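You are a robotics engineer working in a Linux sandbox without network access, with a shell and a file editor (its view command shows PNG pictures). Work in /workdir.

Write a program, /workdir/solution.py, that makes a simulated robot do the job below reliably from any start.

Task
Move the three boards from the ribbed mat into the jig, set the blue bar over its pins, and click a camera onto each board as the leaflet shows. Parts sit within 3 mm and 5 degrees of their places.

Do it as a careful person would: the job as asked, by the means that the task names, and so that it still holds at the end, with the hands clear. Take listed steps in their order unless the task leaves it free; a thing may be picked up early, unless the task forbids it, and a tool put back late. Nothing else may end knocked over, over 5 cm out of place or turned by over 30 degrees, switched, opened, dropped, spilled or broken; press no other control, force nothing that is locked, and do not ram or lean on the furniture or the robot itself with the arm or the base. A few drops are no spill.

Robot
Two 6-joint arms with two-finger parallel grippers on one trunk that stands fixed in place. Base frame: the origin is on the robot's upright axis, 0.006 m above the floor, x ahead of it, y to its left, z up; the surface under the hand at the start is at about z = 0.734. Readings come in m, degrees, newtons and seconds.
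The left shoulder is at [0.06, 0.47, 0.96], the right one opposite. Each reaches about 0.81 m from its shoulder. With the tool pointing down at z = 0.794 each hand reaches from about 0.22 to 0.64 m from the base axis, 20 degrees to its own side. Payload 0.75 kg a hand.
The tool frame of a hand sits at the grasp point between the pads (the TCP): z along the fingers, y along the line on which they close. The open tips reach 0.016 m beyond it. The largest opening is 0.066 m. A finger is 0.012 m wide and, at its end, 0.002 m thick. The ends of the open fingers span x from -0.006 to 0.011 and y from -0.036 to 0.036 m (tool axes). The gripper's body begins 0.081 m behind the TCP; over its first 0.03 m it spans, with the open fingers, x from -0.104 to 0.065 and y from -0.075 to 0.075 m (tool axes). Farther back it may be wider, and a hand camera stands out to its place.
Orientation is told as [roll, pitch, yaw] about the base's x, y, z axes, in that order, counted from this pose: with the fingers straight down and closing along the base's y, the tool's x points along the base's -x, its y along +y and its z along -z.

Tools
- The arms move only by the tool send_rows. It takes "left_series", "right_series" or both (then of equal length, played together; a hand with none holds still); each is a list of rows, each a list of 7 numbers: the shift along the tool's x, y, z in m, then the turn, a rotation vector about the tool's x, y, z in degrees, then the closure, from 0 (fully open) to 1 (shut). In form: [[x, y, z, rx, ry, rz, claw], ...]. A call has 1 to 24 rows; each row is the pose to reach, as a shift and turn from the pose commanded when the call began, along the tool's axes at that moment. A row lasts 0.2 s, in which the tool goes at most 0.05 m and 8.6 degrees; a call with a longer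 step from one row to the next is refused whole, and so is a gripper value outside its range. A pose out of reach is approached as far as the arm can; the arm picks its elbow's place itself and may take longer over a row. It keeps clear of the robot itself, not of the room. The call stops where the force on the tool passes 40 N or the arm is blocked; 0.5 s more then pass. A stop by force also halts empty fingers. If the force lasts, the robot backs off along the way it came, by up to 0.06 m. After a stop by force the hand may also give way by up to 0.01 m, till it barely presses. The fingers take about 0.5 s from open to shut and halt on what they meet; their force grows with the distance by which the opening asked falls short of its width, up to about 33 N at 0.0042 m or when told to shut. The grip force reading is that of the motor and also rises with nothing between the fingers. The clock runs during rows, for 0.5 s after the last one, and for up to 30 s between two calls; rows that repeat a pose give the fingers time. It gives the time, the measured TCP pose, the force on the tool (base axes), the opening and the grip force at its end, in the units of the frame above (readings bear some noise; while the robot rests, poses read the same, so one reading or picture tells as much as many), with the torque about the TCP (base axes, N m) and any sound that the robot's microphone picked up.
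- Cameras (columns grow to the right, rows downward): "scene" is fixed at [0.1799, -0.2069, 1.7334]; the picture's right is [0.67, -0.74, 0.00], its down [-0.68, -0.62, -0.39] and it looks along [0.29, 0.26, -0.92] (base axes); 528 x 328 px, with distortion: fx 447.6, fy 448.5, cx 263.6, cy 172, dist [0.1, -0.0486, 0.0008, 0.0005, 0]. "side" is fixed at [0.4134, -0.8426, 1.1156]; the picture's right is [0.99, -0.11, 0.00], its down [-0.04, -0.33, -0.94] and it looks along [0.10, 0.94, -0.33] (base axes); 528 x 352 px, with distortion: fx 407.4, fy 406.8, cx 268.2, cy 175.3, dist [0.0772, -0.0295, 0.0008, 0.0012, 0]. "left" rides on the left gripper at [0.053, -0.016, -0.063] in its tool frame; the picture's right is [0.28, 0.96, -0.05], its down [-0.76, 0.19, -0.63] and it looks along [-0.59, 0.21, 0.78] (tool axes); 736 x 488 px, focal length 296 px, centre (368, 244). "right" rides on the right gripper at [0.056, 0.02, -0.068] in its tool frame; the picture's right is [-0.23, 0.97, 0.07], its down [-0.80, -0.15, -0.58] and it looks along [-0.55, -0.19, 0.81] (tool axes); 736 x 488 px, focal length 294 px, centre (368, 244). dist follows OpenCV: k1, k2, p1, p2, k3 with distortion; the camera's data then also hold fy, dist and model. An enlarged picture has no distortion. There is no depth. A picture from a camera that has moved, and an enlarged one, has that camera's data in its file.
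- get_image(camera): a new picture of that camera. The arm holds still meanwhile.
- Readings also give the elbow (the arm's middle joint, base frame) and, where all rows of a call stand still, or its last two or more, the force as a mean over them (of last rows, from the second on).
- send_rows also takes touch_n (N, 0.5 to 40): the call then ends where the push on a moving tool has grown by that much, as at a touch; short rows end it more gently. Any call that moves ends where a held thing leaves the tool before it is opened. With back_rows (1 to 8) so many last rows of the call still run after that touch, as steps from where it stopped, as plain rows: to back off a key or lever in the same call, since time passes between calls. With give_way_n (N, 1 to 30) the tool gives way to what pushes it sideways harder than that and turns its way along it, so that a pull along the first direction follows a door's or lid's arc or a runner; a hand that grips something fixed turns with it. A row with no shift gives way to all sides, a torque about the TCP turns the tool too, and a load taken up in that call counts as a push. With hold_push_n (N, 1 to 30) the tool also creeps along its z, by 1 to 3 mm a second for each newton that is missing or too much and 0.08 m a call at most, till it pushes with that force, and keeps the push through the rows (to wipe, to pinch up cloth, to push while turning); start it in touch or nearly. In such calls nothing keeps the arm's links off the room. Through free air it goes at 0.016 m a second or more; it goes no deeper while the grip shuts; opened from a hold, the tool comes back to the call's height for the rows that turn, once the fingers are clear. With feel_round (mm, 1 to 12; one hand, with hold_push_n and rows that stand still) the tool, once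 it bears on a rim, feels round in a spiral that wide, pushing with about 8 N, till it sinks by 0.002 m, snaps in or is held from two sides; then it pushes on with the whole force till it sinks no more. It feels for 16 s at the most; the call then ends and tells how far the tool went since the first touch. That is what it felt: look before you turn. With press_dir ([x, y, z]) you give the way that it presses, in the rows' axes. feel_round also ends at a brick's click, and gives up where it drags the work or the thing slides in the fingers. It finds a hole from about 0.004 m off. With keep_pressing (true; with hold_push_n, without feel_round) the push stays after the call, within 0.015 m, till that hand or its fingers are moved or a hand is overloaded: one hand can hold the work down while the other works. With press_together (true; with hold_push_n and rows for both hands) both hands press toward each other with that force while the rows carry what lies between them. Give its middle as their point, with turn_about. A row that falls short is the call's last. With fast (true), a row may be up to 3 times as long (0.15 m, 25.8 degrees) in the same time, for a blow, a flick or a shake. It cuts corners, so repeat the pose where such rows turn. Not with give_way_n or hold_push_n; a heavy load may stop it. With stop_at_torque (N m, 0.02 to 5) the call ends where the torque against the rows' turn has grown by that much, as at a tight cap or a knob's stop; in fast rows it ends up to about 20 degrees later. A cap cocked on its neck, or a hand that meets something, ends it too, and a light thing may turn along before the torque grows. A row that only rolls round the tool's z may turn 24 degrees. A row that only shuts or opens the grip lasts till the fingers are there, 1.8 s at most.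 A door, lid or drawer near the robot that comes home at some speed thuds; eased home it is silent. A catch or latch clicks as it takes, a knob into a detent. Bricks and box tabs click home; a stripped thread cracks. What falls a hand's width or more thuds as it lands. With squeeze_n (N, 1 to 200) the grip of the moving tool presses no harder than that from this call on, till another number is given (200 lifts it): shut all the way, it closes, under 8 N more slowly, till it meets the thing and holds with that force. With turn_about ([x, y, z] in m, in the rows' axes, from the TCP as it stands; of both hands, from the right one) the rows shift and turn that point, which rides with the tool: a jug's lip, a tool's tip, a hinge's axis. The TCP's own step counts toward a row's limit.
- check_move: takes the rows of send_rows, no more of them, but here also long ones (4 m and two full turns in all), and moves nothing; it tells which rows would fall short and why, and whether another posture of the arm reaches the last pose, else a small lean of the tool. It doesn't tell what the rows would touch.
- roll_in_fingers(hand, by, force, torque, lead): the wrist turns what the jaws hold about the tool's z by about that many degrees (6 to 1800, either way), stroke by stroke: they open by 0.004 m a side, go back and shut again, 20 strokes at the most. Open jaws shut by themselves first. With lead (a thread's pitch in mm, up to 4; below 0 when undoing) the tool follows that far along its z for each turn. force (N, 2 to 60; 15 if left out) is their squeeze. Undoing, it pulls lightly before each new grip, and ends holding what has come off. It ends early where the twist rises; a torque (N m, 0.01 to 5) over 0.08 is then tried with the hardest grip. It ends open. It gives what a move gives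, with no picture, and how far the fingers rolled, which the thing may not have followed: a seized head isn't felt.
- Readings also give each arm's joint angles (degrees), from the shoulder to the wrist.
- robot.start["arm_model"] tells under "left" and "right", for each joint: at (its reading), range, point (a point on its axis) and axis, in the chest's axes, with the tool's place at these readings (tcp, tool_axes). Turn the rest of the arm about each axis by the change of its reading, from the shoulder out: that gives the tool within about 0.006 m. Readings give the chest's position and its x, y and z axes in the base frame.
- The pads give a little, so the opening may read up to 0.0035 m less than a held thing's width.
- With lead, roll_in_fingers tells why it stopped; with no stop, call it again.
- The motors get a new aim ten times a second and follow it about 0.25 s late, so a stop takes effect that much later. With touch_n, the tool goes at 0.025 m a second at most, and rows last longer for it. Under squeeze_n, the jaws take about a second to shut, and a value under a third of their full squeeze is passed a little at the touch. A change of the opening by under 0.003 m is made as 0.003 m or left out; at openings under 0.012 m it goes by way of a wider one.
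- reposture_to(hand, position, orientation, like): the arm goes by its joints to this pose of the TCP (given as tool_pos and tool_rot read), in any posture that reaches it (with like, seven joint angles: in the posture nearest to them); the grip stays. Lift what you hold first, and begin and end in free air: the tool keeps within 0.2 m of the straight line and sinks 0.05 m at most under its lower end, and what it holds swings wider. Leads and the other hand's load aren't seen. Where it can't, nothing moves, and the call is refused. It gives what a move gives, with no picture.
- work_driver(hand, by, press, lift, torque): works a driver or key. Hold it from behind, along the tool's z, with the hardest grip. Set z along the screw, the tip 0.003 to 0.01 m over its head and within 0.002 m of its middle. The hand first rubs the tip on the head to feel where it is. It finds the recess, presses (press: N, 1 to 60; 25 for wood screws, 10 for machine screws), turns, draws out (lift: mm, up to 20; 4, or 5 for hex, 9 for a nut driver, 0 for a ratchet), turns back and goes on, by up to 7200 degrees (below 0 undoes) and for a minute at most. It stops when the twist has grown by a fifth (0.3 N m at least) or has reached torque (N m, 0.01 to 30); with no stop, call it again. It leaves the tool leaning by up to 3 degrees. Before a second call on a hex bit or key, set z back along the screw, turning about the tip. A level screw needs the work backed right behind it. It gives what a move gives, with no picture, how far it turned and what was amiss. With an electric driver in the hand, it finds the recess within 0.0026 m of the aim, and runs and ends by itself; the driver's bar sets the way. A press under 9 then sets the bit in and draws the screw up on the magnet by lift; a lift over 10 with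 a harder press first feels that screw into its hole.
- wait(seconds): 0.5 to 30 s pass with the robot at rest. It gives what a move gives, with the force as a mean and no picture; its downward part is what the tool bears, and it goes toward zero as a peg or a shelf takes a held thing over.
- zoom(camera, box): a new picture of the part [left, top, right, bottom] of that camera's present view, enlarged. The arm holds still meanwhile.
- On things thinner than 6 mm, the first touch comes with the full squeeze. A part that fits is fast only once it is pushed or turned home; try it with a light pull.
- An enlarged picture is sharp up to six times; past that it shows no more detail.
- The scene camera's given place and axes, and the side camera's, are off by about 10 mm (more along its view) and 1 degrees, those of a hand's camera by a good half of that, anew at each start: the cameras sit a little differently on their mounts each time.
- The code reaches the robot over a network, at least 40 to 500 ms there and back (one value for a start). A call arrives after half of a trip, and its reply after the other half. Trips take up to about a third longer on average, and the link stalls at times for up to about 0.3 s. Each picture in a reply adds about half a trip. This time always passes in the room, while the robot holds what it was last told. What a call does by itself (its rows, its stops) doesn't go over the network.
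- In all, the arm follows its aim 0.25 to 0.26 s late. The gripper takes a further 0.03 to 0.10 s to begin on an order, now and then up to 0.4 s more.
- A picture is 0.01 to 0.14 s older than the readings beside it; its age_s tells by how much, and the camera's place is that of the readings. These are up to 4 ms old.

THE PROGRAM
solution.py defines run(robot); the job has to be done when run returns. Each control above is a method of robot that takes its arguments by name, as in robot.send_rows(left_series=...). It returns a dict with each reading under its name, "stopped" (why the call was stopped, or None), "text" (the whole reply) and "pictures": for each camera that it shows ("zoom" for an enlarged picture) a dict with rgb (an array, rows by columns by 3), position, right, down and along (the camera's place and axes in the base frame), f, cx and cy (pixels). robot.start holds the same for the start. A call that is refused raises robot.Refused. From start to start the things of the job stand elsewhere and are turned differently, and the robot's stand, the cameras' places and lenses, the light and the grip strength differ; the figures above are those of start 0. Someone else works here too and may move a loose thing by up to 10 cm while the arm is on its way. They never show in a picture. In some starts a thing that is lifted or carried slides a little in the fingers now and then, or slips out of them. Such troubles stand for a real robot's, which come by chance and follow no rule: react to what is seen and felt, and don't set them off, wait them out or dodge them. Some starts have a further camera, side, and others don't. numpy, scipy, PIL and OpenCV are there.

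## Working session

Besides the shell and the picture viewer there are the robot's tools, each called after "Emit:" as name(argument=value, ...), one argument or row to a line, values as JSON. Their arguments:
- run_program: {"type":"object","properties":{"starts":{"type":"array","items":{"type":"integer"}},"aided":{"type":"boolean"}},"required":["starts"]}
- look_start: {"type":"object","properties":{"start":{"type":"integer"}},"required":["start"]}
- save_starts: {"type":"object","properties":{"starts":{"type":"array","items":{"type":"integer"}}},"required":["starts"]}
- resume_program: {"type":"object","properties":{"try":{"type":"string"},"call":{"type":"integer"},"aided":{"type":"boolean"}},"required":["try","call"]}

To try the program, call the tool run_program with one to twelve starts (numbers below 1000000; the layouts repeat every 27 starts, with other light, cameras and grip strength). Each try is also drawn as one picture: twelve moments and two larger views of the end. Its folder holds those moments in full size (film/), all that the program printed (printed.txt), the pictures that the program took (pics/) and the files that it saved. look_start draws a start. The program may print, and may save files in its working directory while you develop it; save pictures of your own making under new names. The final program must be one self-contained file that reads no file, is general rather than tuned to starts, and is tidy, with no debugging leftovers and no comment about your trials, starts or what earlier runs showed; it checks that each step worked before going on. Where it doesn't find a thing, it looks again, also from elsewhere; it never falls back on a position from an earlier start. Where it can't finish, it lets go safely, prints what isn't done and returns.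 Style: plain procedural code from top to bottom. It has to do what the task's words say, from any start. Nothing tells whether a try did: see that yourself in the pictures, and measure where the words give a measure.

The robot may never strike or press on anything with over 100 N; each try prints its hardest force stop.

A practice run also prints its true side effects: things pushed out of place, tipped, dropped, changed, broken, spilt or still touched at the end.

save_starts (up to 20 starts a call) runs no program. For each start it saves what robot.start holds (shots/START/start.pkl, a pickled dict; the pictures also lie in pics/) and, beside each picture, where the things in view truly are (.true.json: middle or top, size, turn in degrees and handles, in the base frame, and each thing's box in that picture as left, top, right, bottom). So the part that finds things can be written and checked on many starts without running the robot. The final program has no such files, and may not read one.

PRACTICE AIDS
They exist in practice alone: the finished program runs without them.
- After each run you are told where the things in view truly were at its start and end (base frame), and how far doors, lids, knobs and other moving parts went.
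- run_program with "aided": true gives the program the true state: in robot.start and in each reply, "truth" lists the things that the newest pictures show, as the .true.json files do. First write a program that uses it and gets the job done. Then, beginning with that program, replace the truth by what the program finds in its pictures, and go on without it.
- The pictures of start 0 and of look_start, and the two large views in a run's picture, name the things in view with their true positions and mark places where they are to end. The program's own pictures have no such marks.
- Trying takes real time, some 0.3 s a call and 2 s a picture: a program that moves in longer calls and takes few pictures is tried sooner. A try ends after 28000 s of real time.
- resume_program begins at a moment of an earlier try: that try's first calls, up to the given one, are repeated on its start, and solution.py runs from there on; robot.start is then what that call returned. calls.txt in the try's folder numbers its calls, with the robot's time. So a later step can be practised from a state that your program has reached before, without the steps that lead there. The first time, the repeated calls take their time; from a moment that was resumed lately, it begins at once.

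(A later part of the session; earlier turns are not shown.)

```bash
cd /workdir && sed -n 1,420p job.py
```

```text
from mot import *

# ---------------------------------------------------------------- the things of the job
# Boxes are x0, x1, y0, y1, z0, z1 in the thing's own frame. A grip is the hand's pose in that frame.


def make_grips(point, leans, flips=(0, 180), headings=(0,)):
    """Grips across the thing's y axis, with the fingers' lowest corner at the point; all is then turned by each heading."""
    return np.array([pose(turn=(0, 0, heading)) @ pose(np.add(point, (corner, 0, abs(corner))), (0, -lean, 0)) @ pose(turn=(0, 0, flip)) @ DOWN
                     for lean, corner in zip(leans, 5 * np.sin(np.radians(leans))) for flip in flips for heading in headings])


def make_tilts(rolls, pitches=(0,), yaws=(0,)):
    return np.array([pose(turn=(0, 0, yaw)) @ pose(turn=(roll, pitch, 0)) for roll, pitch, yaw in product(rolls, pitches, yaws)])


def laying_out(*steps):
    """A lifted board's printer hangs from its hinge, so the board comes down nose up and backwards to lay it out."""
    return [pose((61 + ahead, 0, height), (0, -tilt, 0)) @ pose((-61, 0, 0)) for ahead, height, tilt in steps]


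BOARD = {"name": "board", "stages": [(BOARD_ROUGH, 1.5), (BOARD_FINE, .3)], "tops": (20, 45), "sway": 2, "proof": .6, "apart": 45, "field": 150,
         "boxes": [(-62, 61, -31, 31, -5.5, 4), (61, 130, -41, 41, -5.5, 35), (61, 100, -41, 41, -66, 0)], "foot": 6.3,
         "grips": np.vstack([make_grips((4, .45, -4.2), range(-15, 46, 5)), make_grips((4, .45, -4.2), (-35, -25), flips=(0,))]),
         "width": 61, "opening": WIDEST, "release": WIDEST, "squeeze": 200,
         "take_tilts": make_tilts((-2, 0, 2)), "put_tilts": make_tilts(range(-6, 7, 3)),
         "travel": 145, "way_in": laying_out((25, 62, 15), (0, 42, 8), (0, 24, 0)),
         "way_down": laying_out((70, 80, 15), (30, 52, 15), (0, 31, 0), (0, 15, 0)),
         "grip_stops": [(0, 1.5, 1)], "descent": (12, 7), "play": .6, "probing": 0, "seating": ((7, 2), (7, 4)), "proud": 1.2, "slack": (2, 2, 4.4)}
BAR = {"name": "bar", "stages": [(BAR_EDGES, 2), (BAR_EDGES, .6)], "tops": (17, 45), "sway": .05, "proof": .62, "apart": 100, "field": 200,
       "boxes": [(-152, 152, -8, 8, -15, 0)], "foot": 17,
       "grips": make_grips((-77, 0, -10), (0, 5, 10), flips=(180,), headings=(0, 180)),
       "width": 16, "opening": 36, "release": 36, "squeeze": 200,
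       "take_tilts": make_tilts(range(-15, 16, 5)), "put_tilts": make_tilts(range(-15, 16, 5)),
       "travel": 110, "way_in": [pose((0, 0, 54)), pose((0, 0, 40))], "way_down": [pose((0, 0, 20))],
       "grip_stops": [(0, 1.5, 1)], "descent": (32, 28), "play": .6, "probing": 4, "seating": ((5, 2), (5, 3), (5, 3)), "proud": 5, "slack": (12, 3, 1.5)}
FIRM_BAR = {**BAR, "grips": make_grips((-46, 0, -11), (0, 5, 10), flips=(180,), headings=(0, 180)), "grip_stops": [(0, 6, 7)]}
BAR_ON_SIDE = {**FIRM_BAR, "stages": [(BAR_SIDE_EDGES, 2), (BAR_SIDE_EDGES, .6)], "sway": 1, "width": 12,
               "righted": (FIRM_BAR, pose((0, 6, -8), (-90, 0, 0)))}
BAR_ON_BACK = {**FIRM_BAR, "stages": [(BAR_BACK_EDGES, 2), (BAR_BACK_EDGES, .6)], "sway": 1,
               "righted": (BAR_ON_SIDE, pose((0, 8, -6), (-90, 0, 0)))}
CAMERA = {"name": "camera", "stages": [(MODULE_EDGES, .5), (MODULE_EDGES, .2)], "tops": (9, 28, 47), "sway": 2, "proof": .68, "apart": 25, "field": 70,
          "boxes": [(-17.4, -13.5, -8.1, 3.1, -.3, .9), (-13.5, -4, -3.1, 3.1, -.3, .4), (-4.2, 4.2, -4.2, 4.2, -.3, 4.5)], "foot": .3,
          "grips": make_grips((0, 0, 1.2), range(-30, 46, 5)),
          "width": 8.3, "opening": 17, "release": 15, "squeeze": 32,
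          "take_tilts": make_tilts((-4, 0, 4), (-5, 0, 5), range(-15, 16, 5)),
          "put_tilts": np.vstack([make_tilts(np.linspace(-4.5, 4.5, 7), (-8, -4, 0, 4), (-1.5, 0, 1.5)), make_tilts(range(-14, 15, 2), (-8, -4, 0))]),
          "travel": 95, "way_in": [pose((0, 0, 28)), pose((0, 0, 14))], "way_down": [pose((0, 0, 18))],
          "grip_stops": [(0, 1.5, 1)], "descent": (7,), "play": .8, "probing": 0, "seating": ((2, 0),), "proud": 2.4, "slack": (1.2, 1.2, 2.6)}
CAMERA_ON_BOARD = {**CAMERA, "grips": make_grips((0, 0, 1.4), range(-30, 46, 5)), "opening": 13,
                   "grip_stops": [(6, .6, 1.5), (0, 1.5, 1)]}
JIG = {"name": "jig", "stages": [(JIG_EDGES, 3), (JIG_EDGES, .6)], "posts": JIG_POSTS, "covers": [], "tops": (8,), "sway": 2, "proof": .6, "apart": 100,
       "boxes": [(-106, 106, -156, 156, -8, 21), (-86, -70, 134, 150, 0, 44), (-86, -70, -150, -134, 0, 44)]}
REST = {"name": "module rest", "stages": [(REST_EDGES, 2), (REST_EDGES, .7)], "tops": (15,), "sway": 2, "proof": .82, "apart": 100,
        "boxes": [(-48, 48, -52, 52, -15, 0)]}
ON_FLEX = pose((-8.9, 0, .4)) @ make_grips((0, 0, 0), (40, 45, 50), flips=(180,), headings=range(-30, 31, 15))
IN_SLOT = [pose((-30, y, 16)) for y in SLOTS]
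ON_PINS = [pose((-77.8, 0, 32), (0, 0, turn)) for turn in (90, -90)]
ON_BOARD = pose((46.77, -5.02, 1.35))
PLATFORM = (np.eye(4), (-500, 205, -800, 800, 0, 845))
BEHIND_JIG = (160, 600, -900, 900, 0, 300)
MAT_UNDER_BOARD = (-80, 80, -50, 50, -20, -6)
SAMPLE_BOARD = (-95, 69, -38, 46, -8, 5)
BENCH_POINTS = [(490, 230), (500, -100), (340, -150), (500, -340), (350, 90), (500, 80), (430, 380), (380, -380), (600, 330), (600, -420)]
DOUBTS = [(0, 0, 0, 0), (12, -10, 0, 0), (12, 10, 0, 0), (30, 0, 5, 0), (30, 0, -5, 0), (30, 0, 0, 5), (30, 0, 0, -5)]
TRAVEL_HEIGHT = 100
TRIES = 16


def corners_of(box):
    return np.array(list(product(box[:2], box[2:4], box[4:])))


def offset_between(a, b):
    """Distance and angle between two poses."""
    return norm((a - b)[:3, 3]), norm(turn_of(inv(a) @ b))


def postures(kind):
    return (BAR, BAR_ON_SIDE, BAR_ON_BACK) if kind["name"] == "bar" else (kind,)


def things_of(cell, kind):
    return [thing for thing in cell["things"] if thing["kind"]["name"] == kind["name"]]


# ---------------------------------------------------------------- planning


def obstacles(cell, but=None):
    return cell["fixed"] + [(thing["place"], box) for thing in cell["things"] if thing is not but for box in thing["kind"]["boxes"]]


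def clearance(places, points, blocks):
    """For each of the places, how near the points that ride on it come to any block."""
    room = np.full(len(places), 100.0)
    for frame, (x0, x1, y0, y1, _, top) in blocks:
        relative = inv(frame) @ places
        x, y, z = np.swapaxes(relative[:, :3, :3] @ points.T + relative[:, :3, 3:], 0, 1)
        room = np.minimum(room, np.max([x0 - x, x - x1, y0 - y, y - y1, z - top], axis=0).min(1))
    return room


def hand_points(opening):
    body = [(x, side * y, -depth) for side in (1, -1)
            for x, y, depth in (*product((28, -28), (15, 30, 45, 60, 75), [80]), (-106, 25, 111), (-85, 25, 118), (56, 28, 72), (66, 28, 88))]
    corners = np.vstack([finger_corners(opening, side, (25, 36, 47, 58, 69)) for side in (1, -1)])
    return np.vstack([body, corners, (corners[::2] + corners[1::2]) / 2])


def outline_points(kind):
    return np.array([(x, y, box[4]) for box in kind["boxes"] for x in np.linspace(*box[:2], 7) for y in np.linspace(*box[2:4], 3)])


def backed_off(hands, height):
    """Hand poses that much higher: the first 30 mm straight up, the rest half way back along the fingers."""
    hands = np.array(hands)
    slant = np.maximum(np.asarray(height) - 30, 0)[..., None] / 2
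    hands[..., :2, 3] += slant * hands[..., :2, 2] / hands[..., 2:3, 2]
    hands[..., 2, 3] += height
    return hands


def aloft(cell, hands, height=TRAVEL_HEIGHT):
    return backed_off(hands, np.maximum(cell["bench"] + height - hands[..., 2, 3], 0))


def strain(cell, side, thing, places, grips, way=()):
    """Grows as taking the thing, or putting it by that way, brings the hand near the arm's limits or other things."""
    kind = thing["kind"]
    stations = [places @ step @ grips for step in (*way[:1], np.eye(4))]
    reach = np.min([spare_reach(side, hands) for hands in stations + [aloft(cell, stations[0], kind["travel"])]], axis=0)
    room = np.min([clearance(hands, hand_points(kind["opening"]), obstacles(cell, thing)) for hands in stations], axis=0)
    return np.exp(np.minimum((12 - reach) / 5, 20)) + np.exp(np.minimum((8 - room) / 4, 20))


def awkwardness(grips):
    """Fingers that stand upright hold best, and a camera that looks straight down sees best."""
    lean, slant = np.degrees(np.arccos(np.clip(-grips[:, 2, :3] @ [[0, -.6], [0, 0], [1, .8]], -1, 1))).T
    return (lean / 40) ** 2 + (slant / 42) ** 4


def eased(cell, side, thing, place, grips, way=()):
    """For each grip, the least strain with the thing at the place, and the slight tilt that gives it."""
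    tilts = thing["kind"]["put_tilts" if way else "take_tilts"]
    costs = np.array([norm(turn_of(tilt) / (3, 6, 2 if way else 6)) ** 2 + strain(cell, side, thing, place @ tilt, grips, way) for tilt in tilts])
    return costs.min(0), tilts[costs.argmin(0)]


def winding(side, hands):
    """The turn of the wrist's last joint, scaled so that a change of it counts as a cost."""
    return joints_for(side, hands.reshape(-1, 4, 4))[:, 5] / 200


def free_spots(cell, thing):
    """Places on the bare bench for the thing, and how cramped each is."""
    kind = thing["kind"]
    spots = np.array([pose((x, y, cell["bench"] + kind["foot"]), (0, 0, yaw))
                      for x in range(250, 480, 20) for y in range(-300, 301, 25) for yaw in range(0, 360, 15)])
    blocks = [block for block in obstacles(cell, thing) if block is not cell["floor"]]
    room = np.min([clearance(spots @ pose((ahead, 0, 0)), outline_points(kind) * (1, 1, 0) - (0, 0, 50), blocks)
                   for ahead in (0, kind["way_down"][0][0, 3] * 0.6)], axis=0)
    free = room >= min(15, room.max())
    elbow_room = clearance(spots[free] @ DOWN, hand_points(WIDEST), [PLATFORM])
    return spots[free], np.exp((30 - room[free]) / 8) + 4 * np.exp(-elbow_room / 35)


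def plan(cell, thing, seats):
    """The best arm and grip for moving the thing, and its seat; or a free spot, if it has to be taken anew there."""
    kind = thing["kind"]
    if "grip" in thing:
        grips, takes = np.array([thing["grip"], *kind["grips"]]), {(thing["side"], 0): 0}
    else:
        grips = kind["grips"]
        takes = {(side, i): cost for side in SHOULDERS
                 for i, cost in enumerate(awkwardness(grips) + eased(cell, side, thing, thing["place"], grips)[0])}
    if "righted" in kind:
        side, i = min(takes, key=takes.get)
        return {"cost": takes[side, i], "side": side, "grip": grips[i]}
    puts, ways = [], []
    for side, seat in product(SHOULDERS, seats):
        goal = cell["jig"]["place"] @ seat
        wound = winding(side, goal @ grips)
        carrying = abs(wound - winding(side, thing["place"] @ grips)) + 6 * thing.get("misses", 0)
        for i, cost in enumerate(awkwardness(grips) + eased(cell, side, thing, goal, grips, kind["way_in"])[0]):
            puts.append((cost, side, i, wound[i]))
            ways.append({"cost": takes.get((side, i), np.inf) + carrying[i] + cost, "side": side, "grip": grips[i], "seat": seat})
    relay_cost = 4 + 4 * thing.get("relays", 0) + 4 * ("grip" in thing)
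    if min(way["cost"] for way in ways) > min(takes.values()) + min(puts)[0] + relay_cost:
        spots, cramped = free_spots(cell, thing)
        onward = np.min([cost + strain(cell, side, thing, spots, grips[i]) + abs(wound - winding(side, spots @ grips[i]))
                         for cost, side, i, wound in sorted(puts)[:5]], axis=0)
        for side, i in sorted(takes, key=takes.get)[:8]:
            carrying = abs(winding(side, spots @ grips[i]) - winding(side, thing["place"] @ grips[i]))
            costs = takes[side, i] + carrying + strain(cell, side, thing, spots, grips[i], kind["way_down"]) + cramped + onward
            ways.append({"cost": relay_cost + costs.min(), "side": side, "grip": grips[i], "spot": spots[costs.argmin()]})
    return min(ways, key=lambda way: way["cost"])


# ---------------------------------------------------------------- moving about


def travel(cell, arm, goal, height=TRAVEL_HEIGHT, load=()):
    """Takes the hand to the goal at travel height, turning it round in the open if need be."""
    side = arm["side"]
    if arm["hand"][2, 3] < cell["bench"] + height - 15:
        withdraw(cell, arm, height)
    start, routes = arm["hand"], []
    for spin in (0, 1, -1):
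        routes.append(direct := between(start, goal, 30, spin))
        for skip in (0, len(direct) // 4):
            turning = np.array(direct[skip:len(direct) - skip])
            turning[:, :2, 3] = 390, 0.6 * SHOULDERS[side][1]
            routes.append([*between(start, turning[0], 30), *turning[1:], *between(turning[-1], goal, 30)])
    points = np.vstack([hand_points(arm["width"]), *load])

    def merit(route):
        hands = np.array([start, *route])
        jump = abs(np.diff(joints_for(side, hands), axis=0)).max()
        return min(10, spare_reach(side, hands[1:]).min(), clearance(hands[1:], points, cell["fixed"]).min(), 40 - jump) - len(route) / 20

    drive(arm, joints_for(side, np.array(max(routes, key=merit))), 45)


def withdraw(cell, arm, height):
    glide(arm, raised(arm["hand"], 30), aloft(cell, arm["hand"], max(height, arm["hand"][2, 3] + 31 - cell["bench"])))


def park(cell, arm):
    place = pose((300, 1.1 * SHOULDERS[arm["side"]][1], 950)) @ DOWN
    if offset_between(arm["hand"], place)[0] > 30:
        travel(cell, arm, place)


def use(cell, side):
    """The arm of that side, with the other one out of its way."""
    park(cell, cell["arms"][OTHER[side]])
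    return cell["arms"][side]


def lower(arm, distance, step):
    """Lowers the hand till it bears on something; tells whether it does."""
    start = arm["hand"]
    while start[2, 3] - arm["hand"][2, 3] < distance:
        height = arm["hand"][2, 3]
        nudge(arm, raised(start, height - start[2, 3] - step), free=False)
        if height - arm["hand"][2, 3] < step / 2:
            return True
    return False


# ---------------------------------------------------------------- looking


def hide_thing(view, thing):
    for box in thing["kind"]["boxes"]:
        hide(view, apply(thing["place"], corners_of(box)))


def sight(arm, kind, guesses, reach, twist, cover=None):
    """Looks closely for a thing near the guesses; gives its pose and how well it was made out."""
    edges = kind["stages"][-1][0]
    margins = np.max(reach) * corners_of((-1, 1, -1, 1, 0))
    view = arm["view"] = look(arm, apply(guesses[0], np.vstack([edges[:, :3] + margin for margin in margins])))
    if cover:
        hide_thing(view, cover)
    return home_in(view, kind, guesses, reach, twist)


def locate(arm, thing, reach, twist=4, cover=None, guesses=()):
    """Brings the thing's place up to date; the wider the reach, the more its height and tilt are in doubt too."""
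    doubts = [pose((0, 0, height), (roll, pitch, 0)) for least, height, roll, pitch in DOUBTS if np.max(reach) >= least]
    place, share = sight(arm, thing["kind"], guesses or thing["place"] @ doubts, reach, twist, cover)
    if share < thing["kind"]["proof"] - 0.2:
        raise Mishap(f"the {thing['kind']['name']} was not seen where it was expected")
    thing["place"] = place


def on_sample_card(view, board):
    return fit([(view, SAMPLE_CARD_EDGES)], board, (8, 6, 4, 3, 2))[1] > 0.65


def discover(cell, arm, view, kind, guesses, count):
    """Adds the things of the kind that lie at the guesses, each checked in an enlarged picture, till that many are known."""
    shape, grain = kind["stages"][0]
    reach = (45, 10) if kind["name"] == "bar" else 5 * grain
    for guess in guesses:
        known = things_of(cell, kind)
        place, share = best_of(fit([(view, shape)], guess @ pose(turn=(0, 0, turn)), grain * np.array([6, 4, 3, 2, 1.4, 1]),
                                   (40, 40, 20, 2 * kind["sway"], 4, 15)) for turn in (0, 90))
        taken = any(offset_between(thing["place"], place)[0] < max(kind["apart"], 45 * ("seat" in thing)) for thing in known)
        if len(known) >= count or share < 0.6 or taken or abs(place - guess)[2, 3] > 45:
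            continue
        sightings = []
        for posture in postures(kind):
            seen, share = sight(arm, posture, [place, place @ pose(turn=(0, 0, 180))], reach, 5)
            new = all(offset_between(thing["place"], seen)[0] > 15 for thing in known)
            if kind is BOARD and on_sample_card(view, seen):
                cell["fixed"].append((seen, SAMPLE_BOARD))
            elif share > kind["proof"] and new and abs(seen - guess)[2, 3] < 45:
                sightings.append(({"kind": posture, "place": seen}, (share - 0.6) * len(posture["stages"][-1][0])))
        if sightings:
            cell["things"].append(best_of(sightings)[0])


def overlook(cell, side, point, height):
    """Brings the hand to where its camera looks down on the point between the fingers."""
    arm = use(cell, side)
    x, y = point - SHOULDERS[side][:2]
    out = np.clip(np.hypot(x, y) - 0.25 * height, 260, 560 - 0.2 * height)
    open_to(arm, WIDEST)
    travel(cell, arm, pose((*SHOULDERS[side][:2], cell["bench"] + height), (0, 0, np.degrees(np.arctan2(y, x))))
           @ pose((out, arm["mount"][1, 3] * height / 120, 0)) @ DOWN)
    return arm


def survey(cell, wanted, points, reach, side=None):
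    """Looks round one point after another till the wanted number of each kind is known; tells whether it is."""
    for point in np.array(points):
        if all(len(things_of(cell, kind)) >= count for kind, count in wanted):
            break
        arm = overlook(cell, side or ("left" if point[1] > 0 else "right"), point, min(reach + 80, 280))
        centre = pose((*point, cell["bench"]))
        view = look(arm, apply(centre, corners_of((-reach - 15, reach + 15) * 2 + (0, 15))))
        for kind, count in wanted:
            for top, posture in product(kind["tops"] if "jig" in cell else kind["tops"][:1], postures(kind)):
                if len(things_of(cell, kind)) < count:
                    shape, grain = posture["stages"][0]
                    guesses = scan(view, shape, raised(centre, top), reach, 180, grain * (1 + (reach > 150) / 2), 2 * count)
                    discover(cell, arm, view, posture, guesses, count)
            if kind is BOARD and "jig" in cell:
                discover(cell, arm, view, kind, tumbled_boards(view, cell["bench"]), count)
    return all(len(things_of(cell, kind)) >= count for kind, count in wanted)


def search(cell, kind, count, place, side=None):
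    """Looks for that many further things of the kind at the place and all round it; gives those found."""
    known = len(things_of(cell, kind))
    points = [place[:2, 3] + 1.3 * kind["field"] * np.array(step) for step in sorted(product((0, -1, 1), repeat=2), key=norm)]
    survey(cell, [(kind, known + count)], points, kind["field"], side)
    return things_of(cell, kind)[known:]


# ---------------------------------------------------------------- handling


def plumb(arm, place, grip):
    """The hand's goal for that pose on a level place. The wrist's tilt is read some degrees wrong, so the way is turned back by as much."""
    askew = np.clip(np.degrees(np.cross(place[:3, 2], (0, 0, 1))), -6, 6)
    way = (place @ grip - arm["hand"])[:3, 3]
    return pose(apply(pose(turn=askew), way) - way) @ place @ grip


def close_in(arm, goal, play, height_play):
    """Nudges the hand till it stands at the goal; it isn't lifted for a trifle, as the shoulder jerks when it turns back."""
    sunk = 0
    for tries in range(10):
        nudge(arm, raised(goal, sunk))
        *aside, above = (arm["hand"] - goal)[:3, 3]
        if norm(aside) < play * 1.1 ** tries and abs(above) < height_play + tries / 4:
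            return
        if above > 8:
            break
        sunk = above if -height_play < above < 0 else 0
    raise Mishap("the hand did not get to its goal")


def touch(arm, goal):
    """Sets the hand down on what lies under it at the goal."""
    for _ in range(5):
        close_in(arm, raised(goal, 5), 0.7, 2)
        nudge(arm, raised(goal, -1.5), free=False)
        if offset_between(arm["hand"], goal)[0] < 1.4:
            return
    raise Mishap("the fingers did not land where they should")


def approach(cell, arm, thing, grip):
    """Brings the open hand to just above its grip on the thing, looking at the thing anew at each stop."""
    open_to(arm, WIDEST)
    travel(cell, arm, aloft(cell, thing["place"] @ backed_off(grip, 70)))
    locate(arm, thing, 32, 10)
    glide(arm, plumb(arm, thing["place"], backed_off(grip, 40)))
    locate(arm, thing, 8)
    open_to(arm, thing["kind"]["opening"])
    glide(arm, plumb(arm, thing["place"], raised(grip, 16)))
    locate(arm, thing, 4)
    close_in(arm, plumb(arm, thing["place"], raised(grip, 10)), 1.5, 3)
    locate(arm, thing, 2, 2)


def grasp(cell, arm, thing, grip):
    tilt = eased(cell, arm["side"], thing, thing["place"], grip[None])[1][0]
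    approach(cell, arm, thing, tilt @ grip)
    before = thing["place"]
    for height, *play in thing["kind"]["grip_stops"]:
        close_in(arm, plumb(arm, thing["place"], raised(tilt @ grip, height)), *play)
        locate(arm, thing, 3)
    if (inv(before) @ thing["place"])[2, 2] < 0.998:
        raise Mishap(f"a finger has tipped the {thing['kind']['name']}")
    set_opening(arm, 0, squeeze_n=thing["kind"]["squeeze"])
    thing.update(grip=inv(thing["place"]) @ arm["hand"], side=arm["side"])
    check_hold(arm, thing)


def holds(arm, thing):
    return abs(arm["width"] - thing["kind"]["width"] + 1) < 3.5


def squared(grip):
    """The grip once the fingers have centred the thing and turned it square to themselves."""
    held = inv(grip)
    return inv(pose(held[:3, 3] * (1, 0, 1), np.degrees(np.cross(held[:3, 1], (0, np.sign(held[1, 1]), 0)))) @ pose(turn=turn_of(held)))


def check_hold(arm, thing):
    """Measures how the thing has slid or turned between the fingers, as far as they don't hide it."""
    if not holds(arm, thing):
        raise Mishap(f"the {thing['kind']['name']} is not in the fingers")
    edges, along = thing["kind"]["stages"][-1][0], thing["grip"][0, 3]
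```

```bash
cd /workdir && sed -n 421,900p job.py
```

```text
    for _ in range(2):
        guesses = [arm["hand"] @ pose(turn=(0, turn, 0)) @ inv(squared(thing["grip"])) for turn in sorted(range(-28, 29, 7), key=abs)]
        thing["place"] = guesses[0]
        if count_shown(blank_view(arm), guesses[0], edges) >= 45:
            locate(arm, thing, (5, 1.2), 2, guesses=guesses)
            crosswise_edges_found = match_edges(arm["view"], edges[abs(edges[:, 4]) > 0.7], thing["place"], 0.5)[3].sum()
            if crosswise_edges_found < 6:
                thing["place"] = thing["place"] @ pose(((inv(thing["place"]) @ arm["hand"])[0, 3] - along, 0, 0))
        thing["grip"] = inv(thing["place"]) @ arm["hand"]
        if offset_between(guesses[0], thing["place"])[1] < 5:
            break


def turn_over(cell, arm, bar):
    """Gives a fallen bar a quarter turn in the air, where the other hand takes it from above."""
    taker, (kind, turn) = cell["arms"][OTHER[arm["side"]]], bar["kind"]["righted"]
    giving = inv(turn) @ bar["grip"]
    grip = next(grip for grip in kind["grips"] if grip[0, 3] * giving[0, 3] < 0)
    meeting = pose((400, 0, cell["bench"] + 170), (0, 0, 90 + 90 * np.sign(giving[1, 2] * SHOULDERS[arm["side"]][1])))
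    carry(cell, arm, bar, meeting @ inv(turn))
    check_hold(arm, bar)
    held = dict(bar)
    bar.update(kind=kind, place=bar["place"] @ turn)
    try:
        grasp(cell, taker, bar, grip)
    except Mishap:
        bar.update(held)
        set_opening(taker, WIDEST)
        glide(taker, raised(taker["hand"], 70))
        raise
    set_opening(arm, kind["release"])
    glide(arm, arm["hand"] @ pose((0, 0, -70)))


def carry(cell, arm, thing, goal):
    kind, grip = thing["kind"], thing["grip"]
    travel(cell, arm, aloft(cell, goal @ grip, kind["travel"]), kind["travel"], [apply(inv(grip), outline_points(kind))])


def let_go(arm, thing):
    """Beside a snapped camera the fingers have little room and would lift its board, so they first slide out backwards."""
    bear_down(arm, 2 * snapped(arm))
    grip = thing.pop("grip")
    thing.update(place=arm["hand"] @ inv(grip), misses=0)
    if snapped(arm):
        loosen(arm)
        for back in (9, 12, 15):
            if (grip - inv(thing["place"]) @ arm["hand"])[0, 3] < 6:
                glide(arm, thing["place"] @ pose((-back, 0, -3)) @ grip)
    else:
        set_opening(arm, thing["kind"]["release"])
    glide(arm, raised(arm["hand"], 30))


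def set_down(cell, arm, thing, spot):
    way = thing["kind"]["way_down"]
    carry(cell, arm, thing, spot @ way[0])
    glide(arm, *(spot @ step @ thing["grip"] for step in way))
    if not lower(arm, 40, 5):
        raise Mishap("the bench was not felt")
    let_go(arm, thing)
    thing["relays"] = thing.get("relays", 0) + 1


def snapped(arm):
    """Tells whether a plug was heard to snap in, and not to pop out again."""
    return arm["heard"].rfind("snap") > arm["heard"].rfind("pop")


def seat_offset(arm, thing, jig, seat, reach):
    """How the thing lies to its seat, both seen from where the hand stands."""
    if "grip" in thing:
        check_hold(arm, thing)
    else:
        locate(arm, thing, reach)
    locate(arm, jig, reach, 2 + reach / 5, thing)
    return inv(jig["place"] @ seat) @ thing["place"]


def on_seat(cell, arm, thing, seat, askew=5):
    """Tells whether the thing is seen to lie on its seat by itself, turned by less than askew."""
    thing["place"] = cell["jig"]["place"] @ seat
    set_opening(arm, WIDEST)
    try:
        offset = seat_offset(arm, thing, cell["jig"], seat, 16)
    except Mishap:
        return False
    aside = offset[:2, 3] / np.maximum(thing["kind"]["slack"][:2], 2.5)
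    return norm(aside) < 1 and offset[2, 3] < min(thing["kind"]["proud"] + 0.8, 3) and norm(turn_of(offset)) < askew


def check_seat(cell, arm, thing, *arguments):
    if not on_seat(cell, arm, thing, *arguments):
        raise Mishap(f"the {thing['kind']['name']} is not seen on its seat")


def sink(arm, goal):
    """Lowers the hand toward the goal as far as it gets, in steps so short that it hardly veers where it is held up."""
    gap = np.inf
    while gap > 11 and (arm["hand"] - goal)[2, 3] < gap - 4:
        gap = (arm["hand"] - goal)[2, 3]
        nudge(arm, raised(goal, gap - 8 if gap > 11 else 0), free=False)


def press_home(arm, thing, jig, seat, aim, vigour):
    """Presses the held thing down at the aim; tells whether it is seen to touch its seat."""
    kind, hand = thing["kind"], plumb(arm, jig["place"], raised(aim, -0.5) @ thing["grip"])
    for force, radius in kind["seating"]:
        sink(arm, hand)
        bear_down(arm, vigour * force)
        if radius:
            rattle(arm, vigour * radius)
        offset = seat_offset(arm, thing, jig, seat, 3)
        lowest = apply(offset, corners_of(kind["boxes"][0]) * (.8, .8, 0))[:, 2].min()
        *aside, turned = np.divide([*offset[:2, 3], yaw_of(offset)], kind["slack"])
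        if snapped(arm) or lowest < kind["proud"] and max(norm(aside), abs(turned)) < vigour:
            return True
    return False


def click(arm, forces):
    """Presses harder and harder till a camera's plug is heard to snap in."""
    for force in forces:
        if not snapped(arm):
            bear_down(arm, force)


def tamp(cell, arm, camera):
    """Presses a camera that lies on its socket home with the shut fingers, from where the arm can press best."""
    grip = ON_FLEX[np.argmin(strain(cell, arm["side"], camera, camera["place"], ON_FLEX))]
    approach(cell, arm, camera, raised(grip, 4))
    set_opening(arm, 0)
    touch(arm, plumb(arm, camera["place"], grip))
    click(arm, (5, 10, 15, 20, 26, 32))
    bear_down(arm, 0)
    glide(arm, raised(arm["hand"], 30))
    if not snapped(arm):
        raise Mishap("the camera did not snap in")


def tilted_seat(cell, thing, seat):
    """The seat, tilted where that brings it within the arm's reach."""
    return seat @ eased(cell, thing["side"], thing, cell["jig"]["place"] @ seat, thing["grip"][None], thing["kind"]["way_in"])[1][0]


def lookout(cell, arm, thing, place):
    """Where to carry the thing, near the place, so that it and the fingers leave much of the jig in view."""
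    jig, view = cell["jig"], blank_view(arm)
    hide_thing(view, thing)
    shifts, shown = np.array(list(product((0, -40, -80), range(-80, 81, 40), [0]))), []
    hands = aloft(cell, np.array([pose(shift) @ place @ thing["grip"] for shift in shifts]), thing["kind"]["travel"])
    for camera in hands @ arm["mount"]:
        edges = shape_from(apply(inv(jig["place"]), camera[:3, 3]), jig["kind"]["stages"][0][0], jig["kind"])
        shown.append(count_shown({**view, "pose": camera}, jig["place"], edges))
    merits = np.minimum(shown, 300) - norm(shifts, axis=1) / 2 + 10 * np.minimum(spare_reach(arm["side"], hands), 5)
    return pose(shifts[np.argsort(-merits)[2 * thing.get("misses", 0) % 7]]) @ place


def bring_over(cell, arm, thing, seat):
    """Carries the held thing to just above its seat, unless it all but lies there; gives the seat as the hand can reach it."""
    kind, jig = thing["kind"], cell["jig"]
    if offset_between(jig["place"] @ seat, thing["place"])[0] < 35:
        distance, angle = offset_between(np.eye(4), seat_offset(arm, thing, jig, seat, 32))
        if distance < 9 and angle < 20:
            return tilted_seat(cell, thing, seat)
    carry(cell, arm, thing, lookout(cell, arm, thing, jig["place"] @ tilted_seat(cell, thing, seat) @ kind["way_in"][0]))
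    seat_offset(arm, thing, jig, seat, 32 + 10 * thing.get("misses", 0))
    goal = tilted_seat(cell, thing, seat)
    carry(cell, arm, thing, jig["place"] @ goal @ kind["way_in"][0])
    for steps, reach in (kind["way_in"][:1], 14), (kind["way_in"][1:], 8):
        glide(arm, *(plumb(arm, jig["place"], goal @ step @ thing["grip"]) for step in steps))
        seat_offset(arm, thing, jig, seat, reach)
    return goal


def hover(arm, thing, jig, seat, goal):
    """Brings the held thing to just above the goal, guided by the hand's camera."""
    kind = thing["kind"]
    for height in kind["descent"]:
        close_in(arm, plumb(arm, jig["place"], raised(goal, height) @ thing["grip"]), kind["play"] + (height - kind["descent"][-1]) / 5, 2)
        seat_offset(arm, thing, jig, seat, 2)


def ease_off(arm, thing):
    bear_down(arm, 0)
    glide(arm, raised(arm["hand"], thing["kind"]["descent"][0]))


def land(arm, thing, jig, seat, goal):
    """Sets the held thing on its seat; each time that it misses or sticks, with more vigour and, for the bar, shifted lengthwise."""
    for vigour, probe in (1, 0), (1.2, 1), (1.4, -1), (1.6, 2):
        aim = goal @ pose((probe * thing["kind"]["probing"] * thing["grip"][0, 0], 0, 0))
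        hover(arm, thing, jig, seat, aim)
        if press_home(arm, thing, jig, seat, aim, vigour):
            return
        ease_off(arm, thing)
    raise Mishap(f"the {thing['kind']['name']} does not go home")


def set_in(cell, arm, thing, seat):
    land(arm, thing, cell["jig"], seat, bring_over(cell, arm, thing, seat))
    let_go(arm, thing)


def click_on(cell, arm, camera, seat):
    """Presses the held camera into its socket. Where the fingers can't do that, they lay it there and press it from above."""
    jig, goal = cell["jig"], bring_over(cell, arm, camera, seat)
    camera["kind"] = CAMERA_ON_BOARD
    if abs(turn_of(goal)[0]) < 5:
        land(arm, camera, jig, seat, goal)
        click(arm, (8, 13, 18))
        if not snapped(arm):
            ease_off(arm, camera)
            seat_offset(arm, camera, jig, seat, 4)
    if not snapped(arm):
        hover(arm, camera, jig, seat, goal)
        close_in(arm, plumb(arm, jig["place"], raised(goal, 4 + norm(turn_of(goal)) / 12) @ camera["grip"]), 0.6, 0.6)
    let_go(arm, camera)
    if not snapped(arm):
        check_seat(cell, arm, camera, seat, 3)
        tamp(cell, arm, camera)


def deliver(cell, arm, thing, way):
    """Takes the held thing along the planned way; tells whether that has put it on its seat."""
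    if "seat" in way:
        (click_on if thing["kind"]["name"] == "camera" else set_in)(cell, arm, thing, way["seat"])
        check_seat(cell, arm, thing, way["seat"])
    elif "spot" in way:
        set_down(cell, arm, thing, way["spot"])
    else:
        turn_over(cell, arm, thing)
    return "seat" in way


def recover(cell, arm, thing):
    """Gets the hand clear after a mishap and looks for the thing if it is lost; gives a list of what there is to go on with."""
    kind = thing["kind"]
    if "grip" in thing and (snapped(arm) or arm["stops"] > 1 or not holds(arm, thing)):
        let_go(arm, thing)
    withdraw(cell, arm, kind["travel"])
    take_aim(arm)
    if "grip" in thing:
        thing.update(place=arm["hand"] @ inv(thing["grip"]), misses=thing.get("misses", 0) + 1)
    if "grip" in thing or snapped(arm):
        return [thing]
    cell["things"] = [other for other in cell["things"] if other is not thing]
    return search(cell, kind, 1, thing["place"], arm["side"])


def bring(cell, kind, seats, chosen=()):
    """Brings the handiest thing of the kind to one of the seats, by way of the bench if no one grip suits both ends.

    Gives the thing, and whether it was seen on its seat: a camera that has snapped in is never taken off again."""
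    upset = False
    for _ in range(TRIES):
        try:
            if upset:
                chosen = recover(cell, arm, thing)
                if snapped(arm):
                    break
            things, upset = chosen or [thing for thing in things_of(cell, kind) if "seat" not in thing], False
            if not things:
                survey(cell, [(kind, len(things_of(cell, kind)) + 1)], BENCH_POINTS, 2 * kind["field"])
                continue
            way, thing = min(((plan(cell, thing, seats), thing) for thing in things), key=lambda pair: pair[0]["cost"])
            arm, upset = use(cell, way["side"]), True
            arm["heard"] = ""
            if way["cost"] > 1e5:
                raise Mishap(f"the {kind['name']} is out of reach")
            if "grip" not in thing:
                grasp(cell, arm, thing, way["grip"])
            seated = deliver(cell, arm, thing, way)
            chosen, upset = [thing], False
            if seated:
                break
        except Mishap as mishap:
            print("Trying again, as", mishap)
    else:
        raise Mishap(f"no {kind['name']} could be put in its place")
    thing["seat"] = way.get("seat", seats[0])
    return thing, not upset


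def settled(jig, thing):
    """The thing, with the very place where it was seen to lie as its seat."""
    seen = inv(jig["place"]) @ thing["place"]
    thing["seat"] = pose((*seen[:2, 3], thing["seat"][2, 3]), (0, 0, yaw_of(seen)))
    return thing


def loaded_jig(boards, bars, detailed):
    """The jig with its seated things, which hide some of its edges and add their own; fine ones only of the detailed boards."""
    edges = [JIG_EDGES] + [moved(BOARD_ROUGH, board["seat"]) for board in boards]
    return {**JIG, "covers": [(thing["seat"], box) for thing in boards + bars for box in thing["kind"]["boxes"]],
            "stages": [(np.vstack(edges + [moved(BAR_EDGES[::3], bar["seat"]) for bar in bars]), 2),
                       (np.vstack(edges + [moved(BOARD_FINE, board["seat"]) for board in detailed]), .6)]}


# ---------------------------------------------------------------- the job


def set_up(cell):
    for arm in cell["arms"].values():
        take_aim(arm)
        park(cell, arm)
    for side, arm in cell["arms"].items():
        if not calibrate(arm) and not any(calibrate(overlook(cell, side, point, 200)) for point in np.array(BENCH_POINTS[:5])):
            raise Mishap(f"the {side} fingers were not made out")
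    needed = [(BOARD, 3), (JIG, 1), (BAR, 1)]
    survey(cell, needed + [(REST, 1)], BENCH_POINTS, 300)
    if not survey(cell, needed, BENCH_POINTS, 150):
        raise Mishap("not all things were found")
    cell["jig"] = things_of(cell, JIG)[0]
    cell["bench"] = np.mean([thing["place"][2, 3] - thing["kind"]["tops"][0] for thing in cell["things"]])
    cell["floor"] = (np.eye(4), (-2000, 2000, -2000, 2000, 0, cell["bench"]))
    cell["fixed"] += [cell["floor"], (cell["jig"]["place"], BEHIND_JIG)]
    cell["fixed"] += [(pose((ahead, 0, 0)) @ board["place"], MAT_UNDER_BOARD) for board in things_of(cell, BOARD) for ahead in (0, 60)]


def work(cell, undone):
    jig, boards = cell["jig"], []
    for number, seat in enumerate(IN_SLOT, 1):
        boards.append(settled(jig, bring(cell, BOARD, [seat])[0]))
        jig["kind"] = loaded_jig(boards, [], boards)
        undone.remove(f"board {number}")
    bar = settled(jig, bring(cell, BAR, ON_PINS)[0])
    undone.remove("the bar")
    for rest in things_of(cell, REST):
        search(cell, CAMERA, 4, rest["place"])
    for number, board in enumerate(boards, 1):
        jig["kind"] = loaded_jig(boards, [bar], [board])
        board["kind"] = {**BOARD, "covers": [(inv(board["seat"]) @ bar["seat"], BAR["boxes"][0])]}
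        camera, seen = bring(cell, CAMERA, [board["seat"] @ ON_BOARD])
        if seen:
            undone.remove(f"camera {number}")
        if not on_seat(cell, cell["arms"][camera["side"]], board, board["seat"]):
            undone.append(f"board {number}")
            bring(cell, BOARD, [board["seat"]], [board])
            undone.pop()


def clear_hands(cell):
    """Puts down what is still held and takes both hands out of the way."""
    for thing in cell["things"]:
        if "grip" in thing:
            spots, cramped = free_spots(cell, thing)
            costs = cramped + strain(cell, thing["side"], thing, spots, thing["grip"], thing["kind"]["way_down"])
            set_down(cell, cell["arms"][thing["side"]], thing, spots[costs.argmin()])
    for arm in cell["arms"].values():
        park(cell, arm)


def run(robot):
    cell = {"arms": {side: make_arm(robot, side) for side in SHOULDERS}, "things": [], "bench": 740.0, "fixed": [PLATFORM]}
    undone = ["board 1", "board 2", "board 3", "the bar", "camera 1", "camera 2", "camera 3"]
    try:
        set_up(cell)
        work(cell, undone)
    except Mishap as mishap:
        print("Giving up, as", mishap)
    try:
        clear_hands(cell)
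    except Mishap as mishap:
        print("The hands are not clear, as", mishap)
    print("Not done: " + ", ".join(undone) if undone else "Done.")
```

```bash
cd /workdir && cat mot.py; cat brief.sh lg.sh; sh lg.sh 071_start84 405 440
```

```text
from vis import *

# ---------------------------------------------------------------- the arms
# Hand poses are those of the middle of the finger tips, with the axes of the tool.

TIP = pose((2.05, 0, 16))
DOWN = pose(turn=(0, 180, 0))
SHOULDERS = {"left": np.array([60, 470, 960]), "right": np.array([60, -470, 960])}
OTHER = {"left": "right", "right": "left"}
UPPER_ARM, FOREARM, WRIST = 305.8, 300.0, pose((0, 0, 199.7)) @ TIP
WIDEST = 66
SHOULDER_STOP = 81.2
CARRIER = np.array([(x, y, -depth) for x, depth, outer in ((-26, 53, 30), (8, 62, 30), (10, 85, 48), (-26, 100, 48)) for y in (5, outer)])
STIFFNESS = np.array([43, 240, 230, 65, 85, 10])


class Mishap(Exception):
    """A step did not work out."""


def wrist_of(side, hands):
    return (hands @ inv(WRIST))[..., :3, 3] - SHOULDERS[side]


def joints_for(side, hands):
    x, y, z = wrist_of(side, hands).T
    bend = np.arccos(np.clip((x * x + y * y + z * z - UPPER_ARM ** 2 - FOREARM ** 2) / (2 * UPPER_ARM * FOREARM), -1, 1))
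    swing = np.arctan2(y, x)
    lift = np.arctan2(np.hypot(x, y), z) - np.arctan2(FOREARM * np.sin(bend), UPPER_ARM + FOREARM * np.cos(bend))
    forearm = Rotation.from_euler("ZY", np.c_[swing, lift + bend])
    return np.degrees(np.c_[swing, lift, bend, (forearm.inv() * Rotation.from_matrix(hands[:, :3, :3])).as_euler("ZYZ")])


def hand_at(side, q):
    return (pose(SHOULDERS[side], (0, 0, q[0])) @ pose(turn=(0, q[1], 0)) @ pose((0, 0, UPPER_ARM), (0, q[2], 0))
            @ pose((0, 0, FOREARM), (0, 0, q[3])) @ pose(turn=(0, q[4], 0)) @ pose(turn=(0, 0, q[5])) @ WRIST)


def spare_reach(side, hands):
    """How far each hand pose is from the arm's limits, in about mm."""
    q = joints_for(side, hands)
    return np.min([598 - norm(wrist_of(side, hands), axis=1), 2 * (81 - q[:, 1]), 2 * (q[:, 4] - 12), 2 * (124 - q[:, 4]),
                   2 * (172 - abs(q[:, 5]))], axis=0)


def note(arm, reply):
    side = arm["side"]
    turn = Rotation.from_euler("xyz", reply[side + "_tool_rot"], degrees=True).as_rotvec(degrees=True)
    arm["hand"] = pose(1000 * np.array(reply[side + "_tool_pos"]), turn) @ DOWN @ TIP
    arm["width"] = 1000 * reply[side + "_width"]
    arm["reply"] = reply


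def give(q):
    """How far the joints sag under the arm's weight, and how far friction holds them back."""
    out = UPPER_ARM * np.sin(np.radians(q[1])) + FOREARM * np.sin(np.radians(q[1] + q[2]))
    return np.array([0, out / 380, .5, 0, .1, 0]), np.array([.27, out / 640, .45, .03, .05, .15])


def joints_now(arm):
    return joints_for(arm["side"], arm["hand"][None])[0]


def call(arm, control, **arguments):
    try:
        return getattr(arm["robot"], control)(**arguments)
    except arm["robot"].Refused as refusal:
        raise Mishap(f"the robot refused a call: {refusal}") from None


def take_aim(arm):
    """Gives the arm an absolute aim where it stands, from which later rows are counted."""
    position, orientation, angles = (list(arm["reply"][arm["side"] + name]) for name in ("_tool_pos", "_tool_rot", "_joint angles"))
    reply = call(arm, "reposture_to", hand=arm["side"], position=position, orientation=orientation, like=angles)
    arm["aim"], arm["trim"] = arm["hand"], np.zeros(6)
    note(arm, reply)


def send(arm, aims, **options):
    for first in range(0, len(aims), 24):
        steps = [TIP @ inv(arm["aim"]) @ aim @ inv(TIP) for aim in aims[first:first + 24]]
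        rows = [[*(step[:3, 3] / 1000).tolist(), *turn_of(step).tolist(), arm["claw"]] for step in steps]
        note(arm, call(arm, "send_rows", **{arm["side"] + "_series": rows}, **options))
        arm["aim"] = aims[first:first + 24][-1]
        arm["heard"] += arm["reply"]["text"]
        arm["stops"] = arm["stops"] + 1 if arm["reply"]["stopped"] else 0
        if arm["stops"]:
            arm["aim"] = arm["hand"]
            raise Mishap(f"the {arm['side']} arm was stopped: {arm['reply']['stopped']}")


def drive(arm, angles, step, free=True):
    """Leads the joints through the angles, aiming each ahead by its sag and its friction; in free air it learns the rest."""
    side, start = arm["side"], joints_now(arm)
    ways = np.clip(np.diff([start, *angles], axis=0) * len(angles) / 0.03, -1, 1)
    aims = [arm["aim"]]
    for q, way in zip(angles, ways):
        sag, friction = give(q)
        aim = q + arm["trim"] - sag + friction * way
        aim[1] = min(aim[1], SHOULDER_STOP)
        aims += between(aims[-1], hand_at(side, aim), step)
    send(arm, aims[1:] + aims[-1:] * 3)
    if free and aim[1] < SHOULDER_STOP:
        reached = joints_now(arm)
        lead = angles[-1] + friction * ways[-1] - reached
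        moved = (reached - start) * ways[-1] > 0.12
        arm["trim"] += 0.3 * np.clip(lead - np.where(moved, friction * ways[-1], np.clip(lead, -friction, friction)), -1, 1)


def glide(arm, *goals):
    path = [hand for start, end in zip((arm["hand"], *goals), goals) for hand in between(start, end, 6)]
    drive(arm, joints_for(arm["side"], np.array(path)), 12)


def nudge(arm, goal, free=True):
    """A short exact move: the sticky swing and elbow joints rest, so the hand may tilt a little."""
    side, q, moving = arm["side"], joints_now(arm), [1, 3, 4, 5]
    start = q.copy()
    for _ in range(3):
        hands = [hand_at(side, angles) for angles in (q, *(q + 0.1 * np.eye(6)[moving]))]
        misses = np.array([[*(goal - hand)[:3, 3], turn_of(goal @ inv(hand))[2]] for hand in hands])
        q[moving] += 0.1 * np.linalg.solve((misses[0] - misses[1:]).T, misses[0])
    if q[1] > start[1] - 0.1:
        q[1] = max(q[1], start[1] + 0.03)
    drive(arm, [q], 1, free)


def bear_down(arm, force):
    """Aims the soft joints so far past where they stand that the finger tips press straight down with the force."""
    q = joints_now(arm)
    heights = np.array([hand_at(arm["side"], angles)[2, 3] for angles in (q, *(q + np.eye(6)))])
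    levers = (heights[0] - heights[1:]) / np.radians(1) / 1000
    drive(arm, [q + np.degrees(force * levers / STIFFNESS)], 4, free=False)


def rattle(arm, radius):
    """Circles and twists the hand a little as it bears down, so that what it holds slides off a chamfer."""
    position, upright = arm["aim"][:3, 3], pose(turn=turn_of(arm["aim"]))
    circles = [pose(position + radius * np.array([np.cos(angle), np.sin(angle), 0]), (0, 0, radius / 3 * np.sin(1.5 * angle))) @ upright
               for angle in np.arange(16) * np.pi / 4]
    send(arm, circles + [arm["aim"]] * 2)


def between(start, end, step, spin=0):
    """Poses on the straight way to end; the turn about the vertical is made spin whole turns longer."""
    change = Rotation.from_matrix(end[:3, :3] @ start[:3, :3].T).as_quat(canonical=True)
    yaw = 2 * np.degrees(np.arctan2(change[2], change[3])) + 360 * spin
    tilt = turn_of(pose(turn=(0, 0, -yaw)) @ end @ inv(start))
    shift = end[:3, 3] - start[:3, 3]
    count = int(max(norm(shift) / step, np.hypot(yaw, norm(tilt)) / 6)) + 1
    upright = pose(turn=turn_of(start))
    return [pose(start[:3, 3] + k * shift, (0, 0, k * yaw)) @ pose(turn=k * tilt) @ upright
            for k in np.arange(1, count + 1) / count]


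def open_to(arm, width):
    """Sets the opening that the fingers take during the next move."""
    arm["claw"] = float(np.clip(1 - width / WIDEST, 0, 1))


def set_opening(arm, width, **options):
    open_to(arm, width)
    send(arm, [arm["aim"]] * 3, **options)


def loosen(arm):
    """Opens the fingers by their least step, and has them stay as they then are."""
    narrow = arm["width"]
    for _ in range(4):
        if not 2 < arm["width"] - narrow < 4.3:
            open_to(arm, arm["width"] + (3.3 if arm["width"] - narrow < 3 else -3.3))
            send(arm, [arm["aim"]])
    open_to(arm, arm["width"])


# ---------------------------------------------------------------- the hand cameras


def hide(view, points):
    """Leaves out the part of the view that a body with these corners covers."""
    outline = cv2.convexHull(np.int32(pixels(view, apply(inv(view["pose"]), points))))
    cv2.fillConvexPoly(view["open"], outline, 0)


def finger_corners(width, side, depths):
    return np.array([(x, side * (width / 2 + y), -d) for d in depths
                     for x in (5.3 + .2 * d, -5.3 - .353 * d) for y in (.096 * d - .3, 1.9 + .45 * d)])


def hide_fingers(view, arm):
    for side in (1, -1):
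        hide(view, apply(arm["hand"], finger_corners(arm["width"], side, (-.3, 70))))
        hide(view, apply(arm["hand"], (CARRIER + (0, arm["width"] / 2, 0)) * (1, side, 1)))


def blank_view(arm):
    """The part of its view that the fingers leave to the hand's camera, without a picture."""
    view = {**arm["lens"], "pose": arm["hand"] @ arm["mount"], "open": arm["lens"]["open"].copy()}
    hide_fingers(view, arm)
    return view


def look(arm, points=None, fingers=False):
    """A picture of the hand's camera, enlarged to the points if there are any."""
    camera, lens = arm["hand"] @ arm["mount"], arm["lens"]
    if points is None:
        picture = call(arm, "get_image", camera=arm["side"])["pictures"][arm["side"]]
    else:
        size = np.array(lens["open"].shape[::-1])
        at = np.clip(pixels(lens, apply(inv(camera), points)), 0, size)
        extent = size * np.clip((np.ptp(at, axis=0) / size).max(), 1 / 6, 1)
        corner = np.clip((at.min(0) + at.max(0) - extent) / 2, 0, size - extent)
        picture = call(arm, "zoom", camera=arm["side"], box=[*corner.tolist(), *(corner + extent).tolist()])["pictures"]["zoom"]
    view = {**make_view(picture), "pose": camera}
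    if not fingers:
        hide_fingers(view, arm)
    return view


def calibrate(arm):
    """Finds the camera's true place on the hand from the outline of the fingers; tells whether they were made out."""
    given = arm["hand"] @ inv(TIP)
    shape, leeway = fingers_shape(arm["width"]), (6, 6, 8, .3, .3, .3)
    wide = look(arm, fingers=True)
    tool, _ = best_of(fit([(wide, shape)], given, (12, 10, 8, 6, 4, 3, 2, 1), leeway, given @ pose(shift))
                      for shift in product((-15, -5, 5, 15), repeat=3))
    close = look(arm, apply(tool, shape[shape[:, 2] > 0, :3]), fingers=True)
    tool, share = fit([(wide, shape), (close, shape)], given, (1, .6, .4, .3), leeway, tool)
    if share > 0.6:
        arm["mount"] = inv(tool @ TIP) @ wide["pose"]
    return share > 0.6


def make_arm(robot, side):
    arm = {"robot": robot, "side": side, "claw": 0.0, "heard": "", "stops": 0, "lens": make_view(robot.start["pictures"][side])}
    note(arm, robot.start)
    arm["mount"] = inv(arm["hand"]) @ arm["lens"]["pose"]
    return arm
cat keep/$1/log.txt | tr -s ' ' | grep -E "^Trying|^== |^check|^press_home|^tilt|snap|^Giving" | sed 's/ cpu.*//; s/== state/@/; s/gripforce/g/; s/corner.*//; s/ None//; s/press_home/ph/' | tr '\n' ';' | sed 's/;@/\n@/g'; echo
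# lg.sh RUN from to : log lines between calls
awk -v a=$2 -v b=$3 '{if (match($0,/ c[0-9]+ /)) c=substr($0,RSTART+2,RLENGTH-3)+0} c>=a && c<=b' keep/$1/log.txt | sed 's/spare /s/; s/; the commanded.*//; s/  */ /g; s/\[ /[/g; s/ \]/]/g' | cut -c1-125
 nudge c405 [1.2 1.5 2.7] miss [-0.5 -1.5 -1.6] s[11.7] F[-0.5, 1.0, -1.9] w7.3
 nudge c407 [0.5 1.5 0.] miss [0.9 -1. -0.8] s[11.8] F[0.4, 1.2, 0.4] w7.3
 nudge c409 [-0.9 1. 2.4] miss [-1.5 -2. -2.] s[12.3] F[-0.1, -0.6, -2.0] w7.3
 nudge c411 [1.5 2. 2.] miss [-0.2 -1.4 -3.] s[12.2] F[0.1, -0.9, 1.0] w7.3
 #150 c412 camera check_hold r(5, 1.2) q0.80 d[0. -0. 0.3] [-0.2 -0.5 -0.1]
 #151 c413 jig hover r2 q0.73 d[-0.1 -0.5 -0.2] [0. 0.2 0.]
hover camera [-0.2 -0.8 4.5] [4.4 -4.5 1.1]
 nudge c414 [0.2 1. -5.] miss [1.1 0.6 2.8] s[11.2] F[-0.9, -1.1, 2.6] w7.3
 press c415 2 moved [0. 0.3 -0.1] F[0.5, 0.7, 4.9] q[75.3 35.7] w7.3
 #152 c416 camera check_hold r(5, 1.2) q0.80 d[0. -0. 0.2] [-0.1 -0.3 -0.1]
 #153 c417 jig press_home r3 q0.63 d[0.5 0.4 -0.1] [-0. -0.6 -0.]
press_home camera [1. 0.7 2.4] [5.1 -4.6 1.4]
 !! 418 ['heard: snap'] None
 press c418 8 moved [-0.6 -0.6 -2.5] F[3.1, 1.4, 10.7] q[75.5 35.8] w7.3
 press c419 2 moved [-0.2 -0.1 0.1] F[-0.5, -0.1, 6.2] q[75.4 36.1] w7.3
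 !! 424 [] stopped in row 2 (right hand): the force on the tool passed its limit at 40 N (the readings are from after the sto
Trying again, as the right arm was stopped: stopped in row 2 (right hand): the force on the tool passed its limit at 40 N (th
 #154 c428 board on_seat r16 q0.83 d[0.8 0.9 0.9] [0. 0.5 -0.]
 #155 c429 jig on_seat r16 q0.73 d[-0.1 0.4 0.5] [0.1 0.4 0.1]
check board [0.8 0.5 0.2] [-0.1 0.1 -0.1]
== state 429 camera cpu 124
plan camera [476. -312.9 752.4] cost 1.6 right lean 25 flip 
plan camera [513.6 -324.5 747.2] cost 2.1 right lean 25 flip 
 #156 c431 camera approach r32 q0.99 d[-5.4 -5.1 -0.5] [-0.2 1. 0.3]
 #157 c433 camera approach r8 q1.00 d[-0.2 -0.6 -0.] [-0.2 -0.1 -0.1]
 #158 c435 camera approach r4 q0.98 d[0. -0.6 0.1] [0.1 0. -0.]
 nudge c436 [-1.4 -1.2 -7.1] miss [1. 1.5 0.7] s[28.4] F[-0.7, -1.1, 1.2] w16.5
 nudge c437 [-1. -1.5 -0.7] miss [-1.1 -1.1 -1.] s[30.] F[-2.6, -0.7, 1.1] w16.5
 #159 c438 camera approach r2 q1.00 d[-0.1 0.1 -0.1] [-0. -0.1 -0.1]
 nudge c439 [1. 1.3 -9.1] miss [-1.3 -1.4 -0.7] s[27.7] F[-1.5, -0.6, 1.1] w16.5
 nudge c440 [1.3 1.4 0.] miss [0.1 -0.4 0.2] s[26.8] F[-1.1, 0.1, 0.5] w16.5
```

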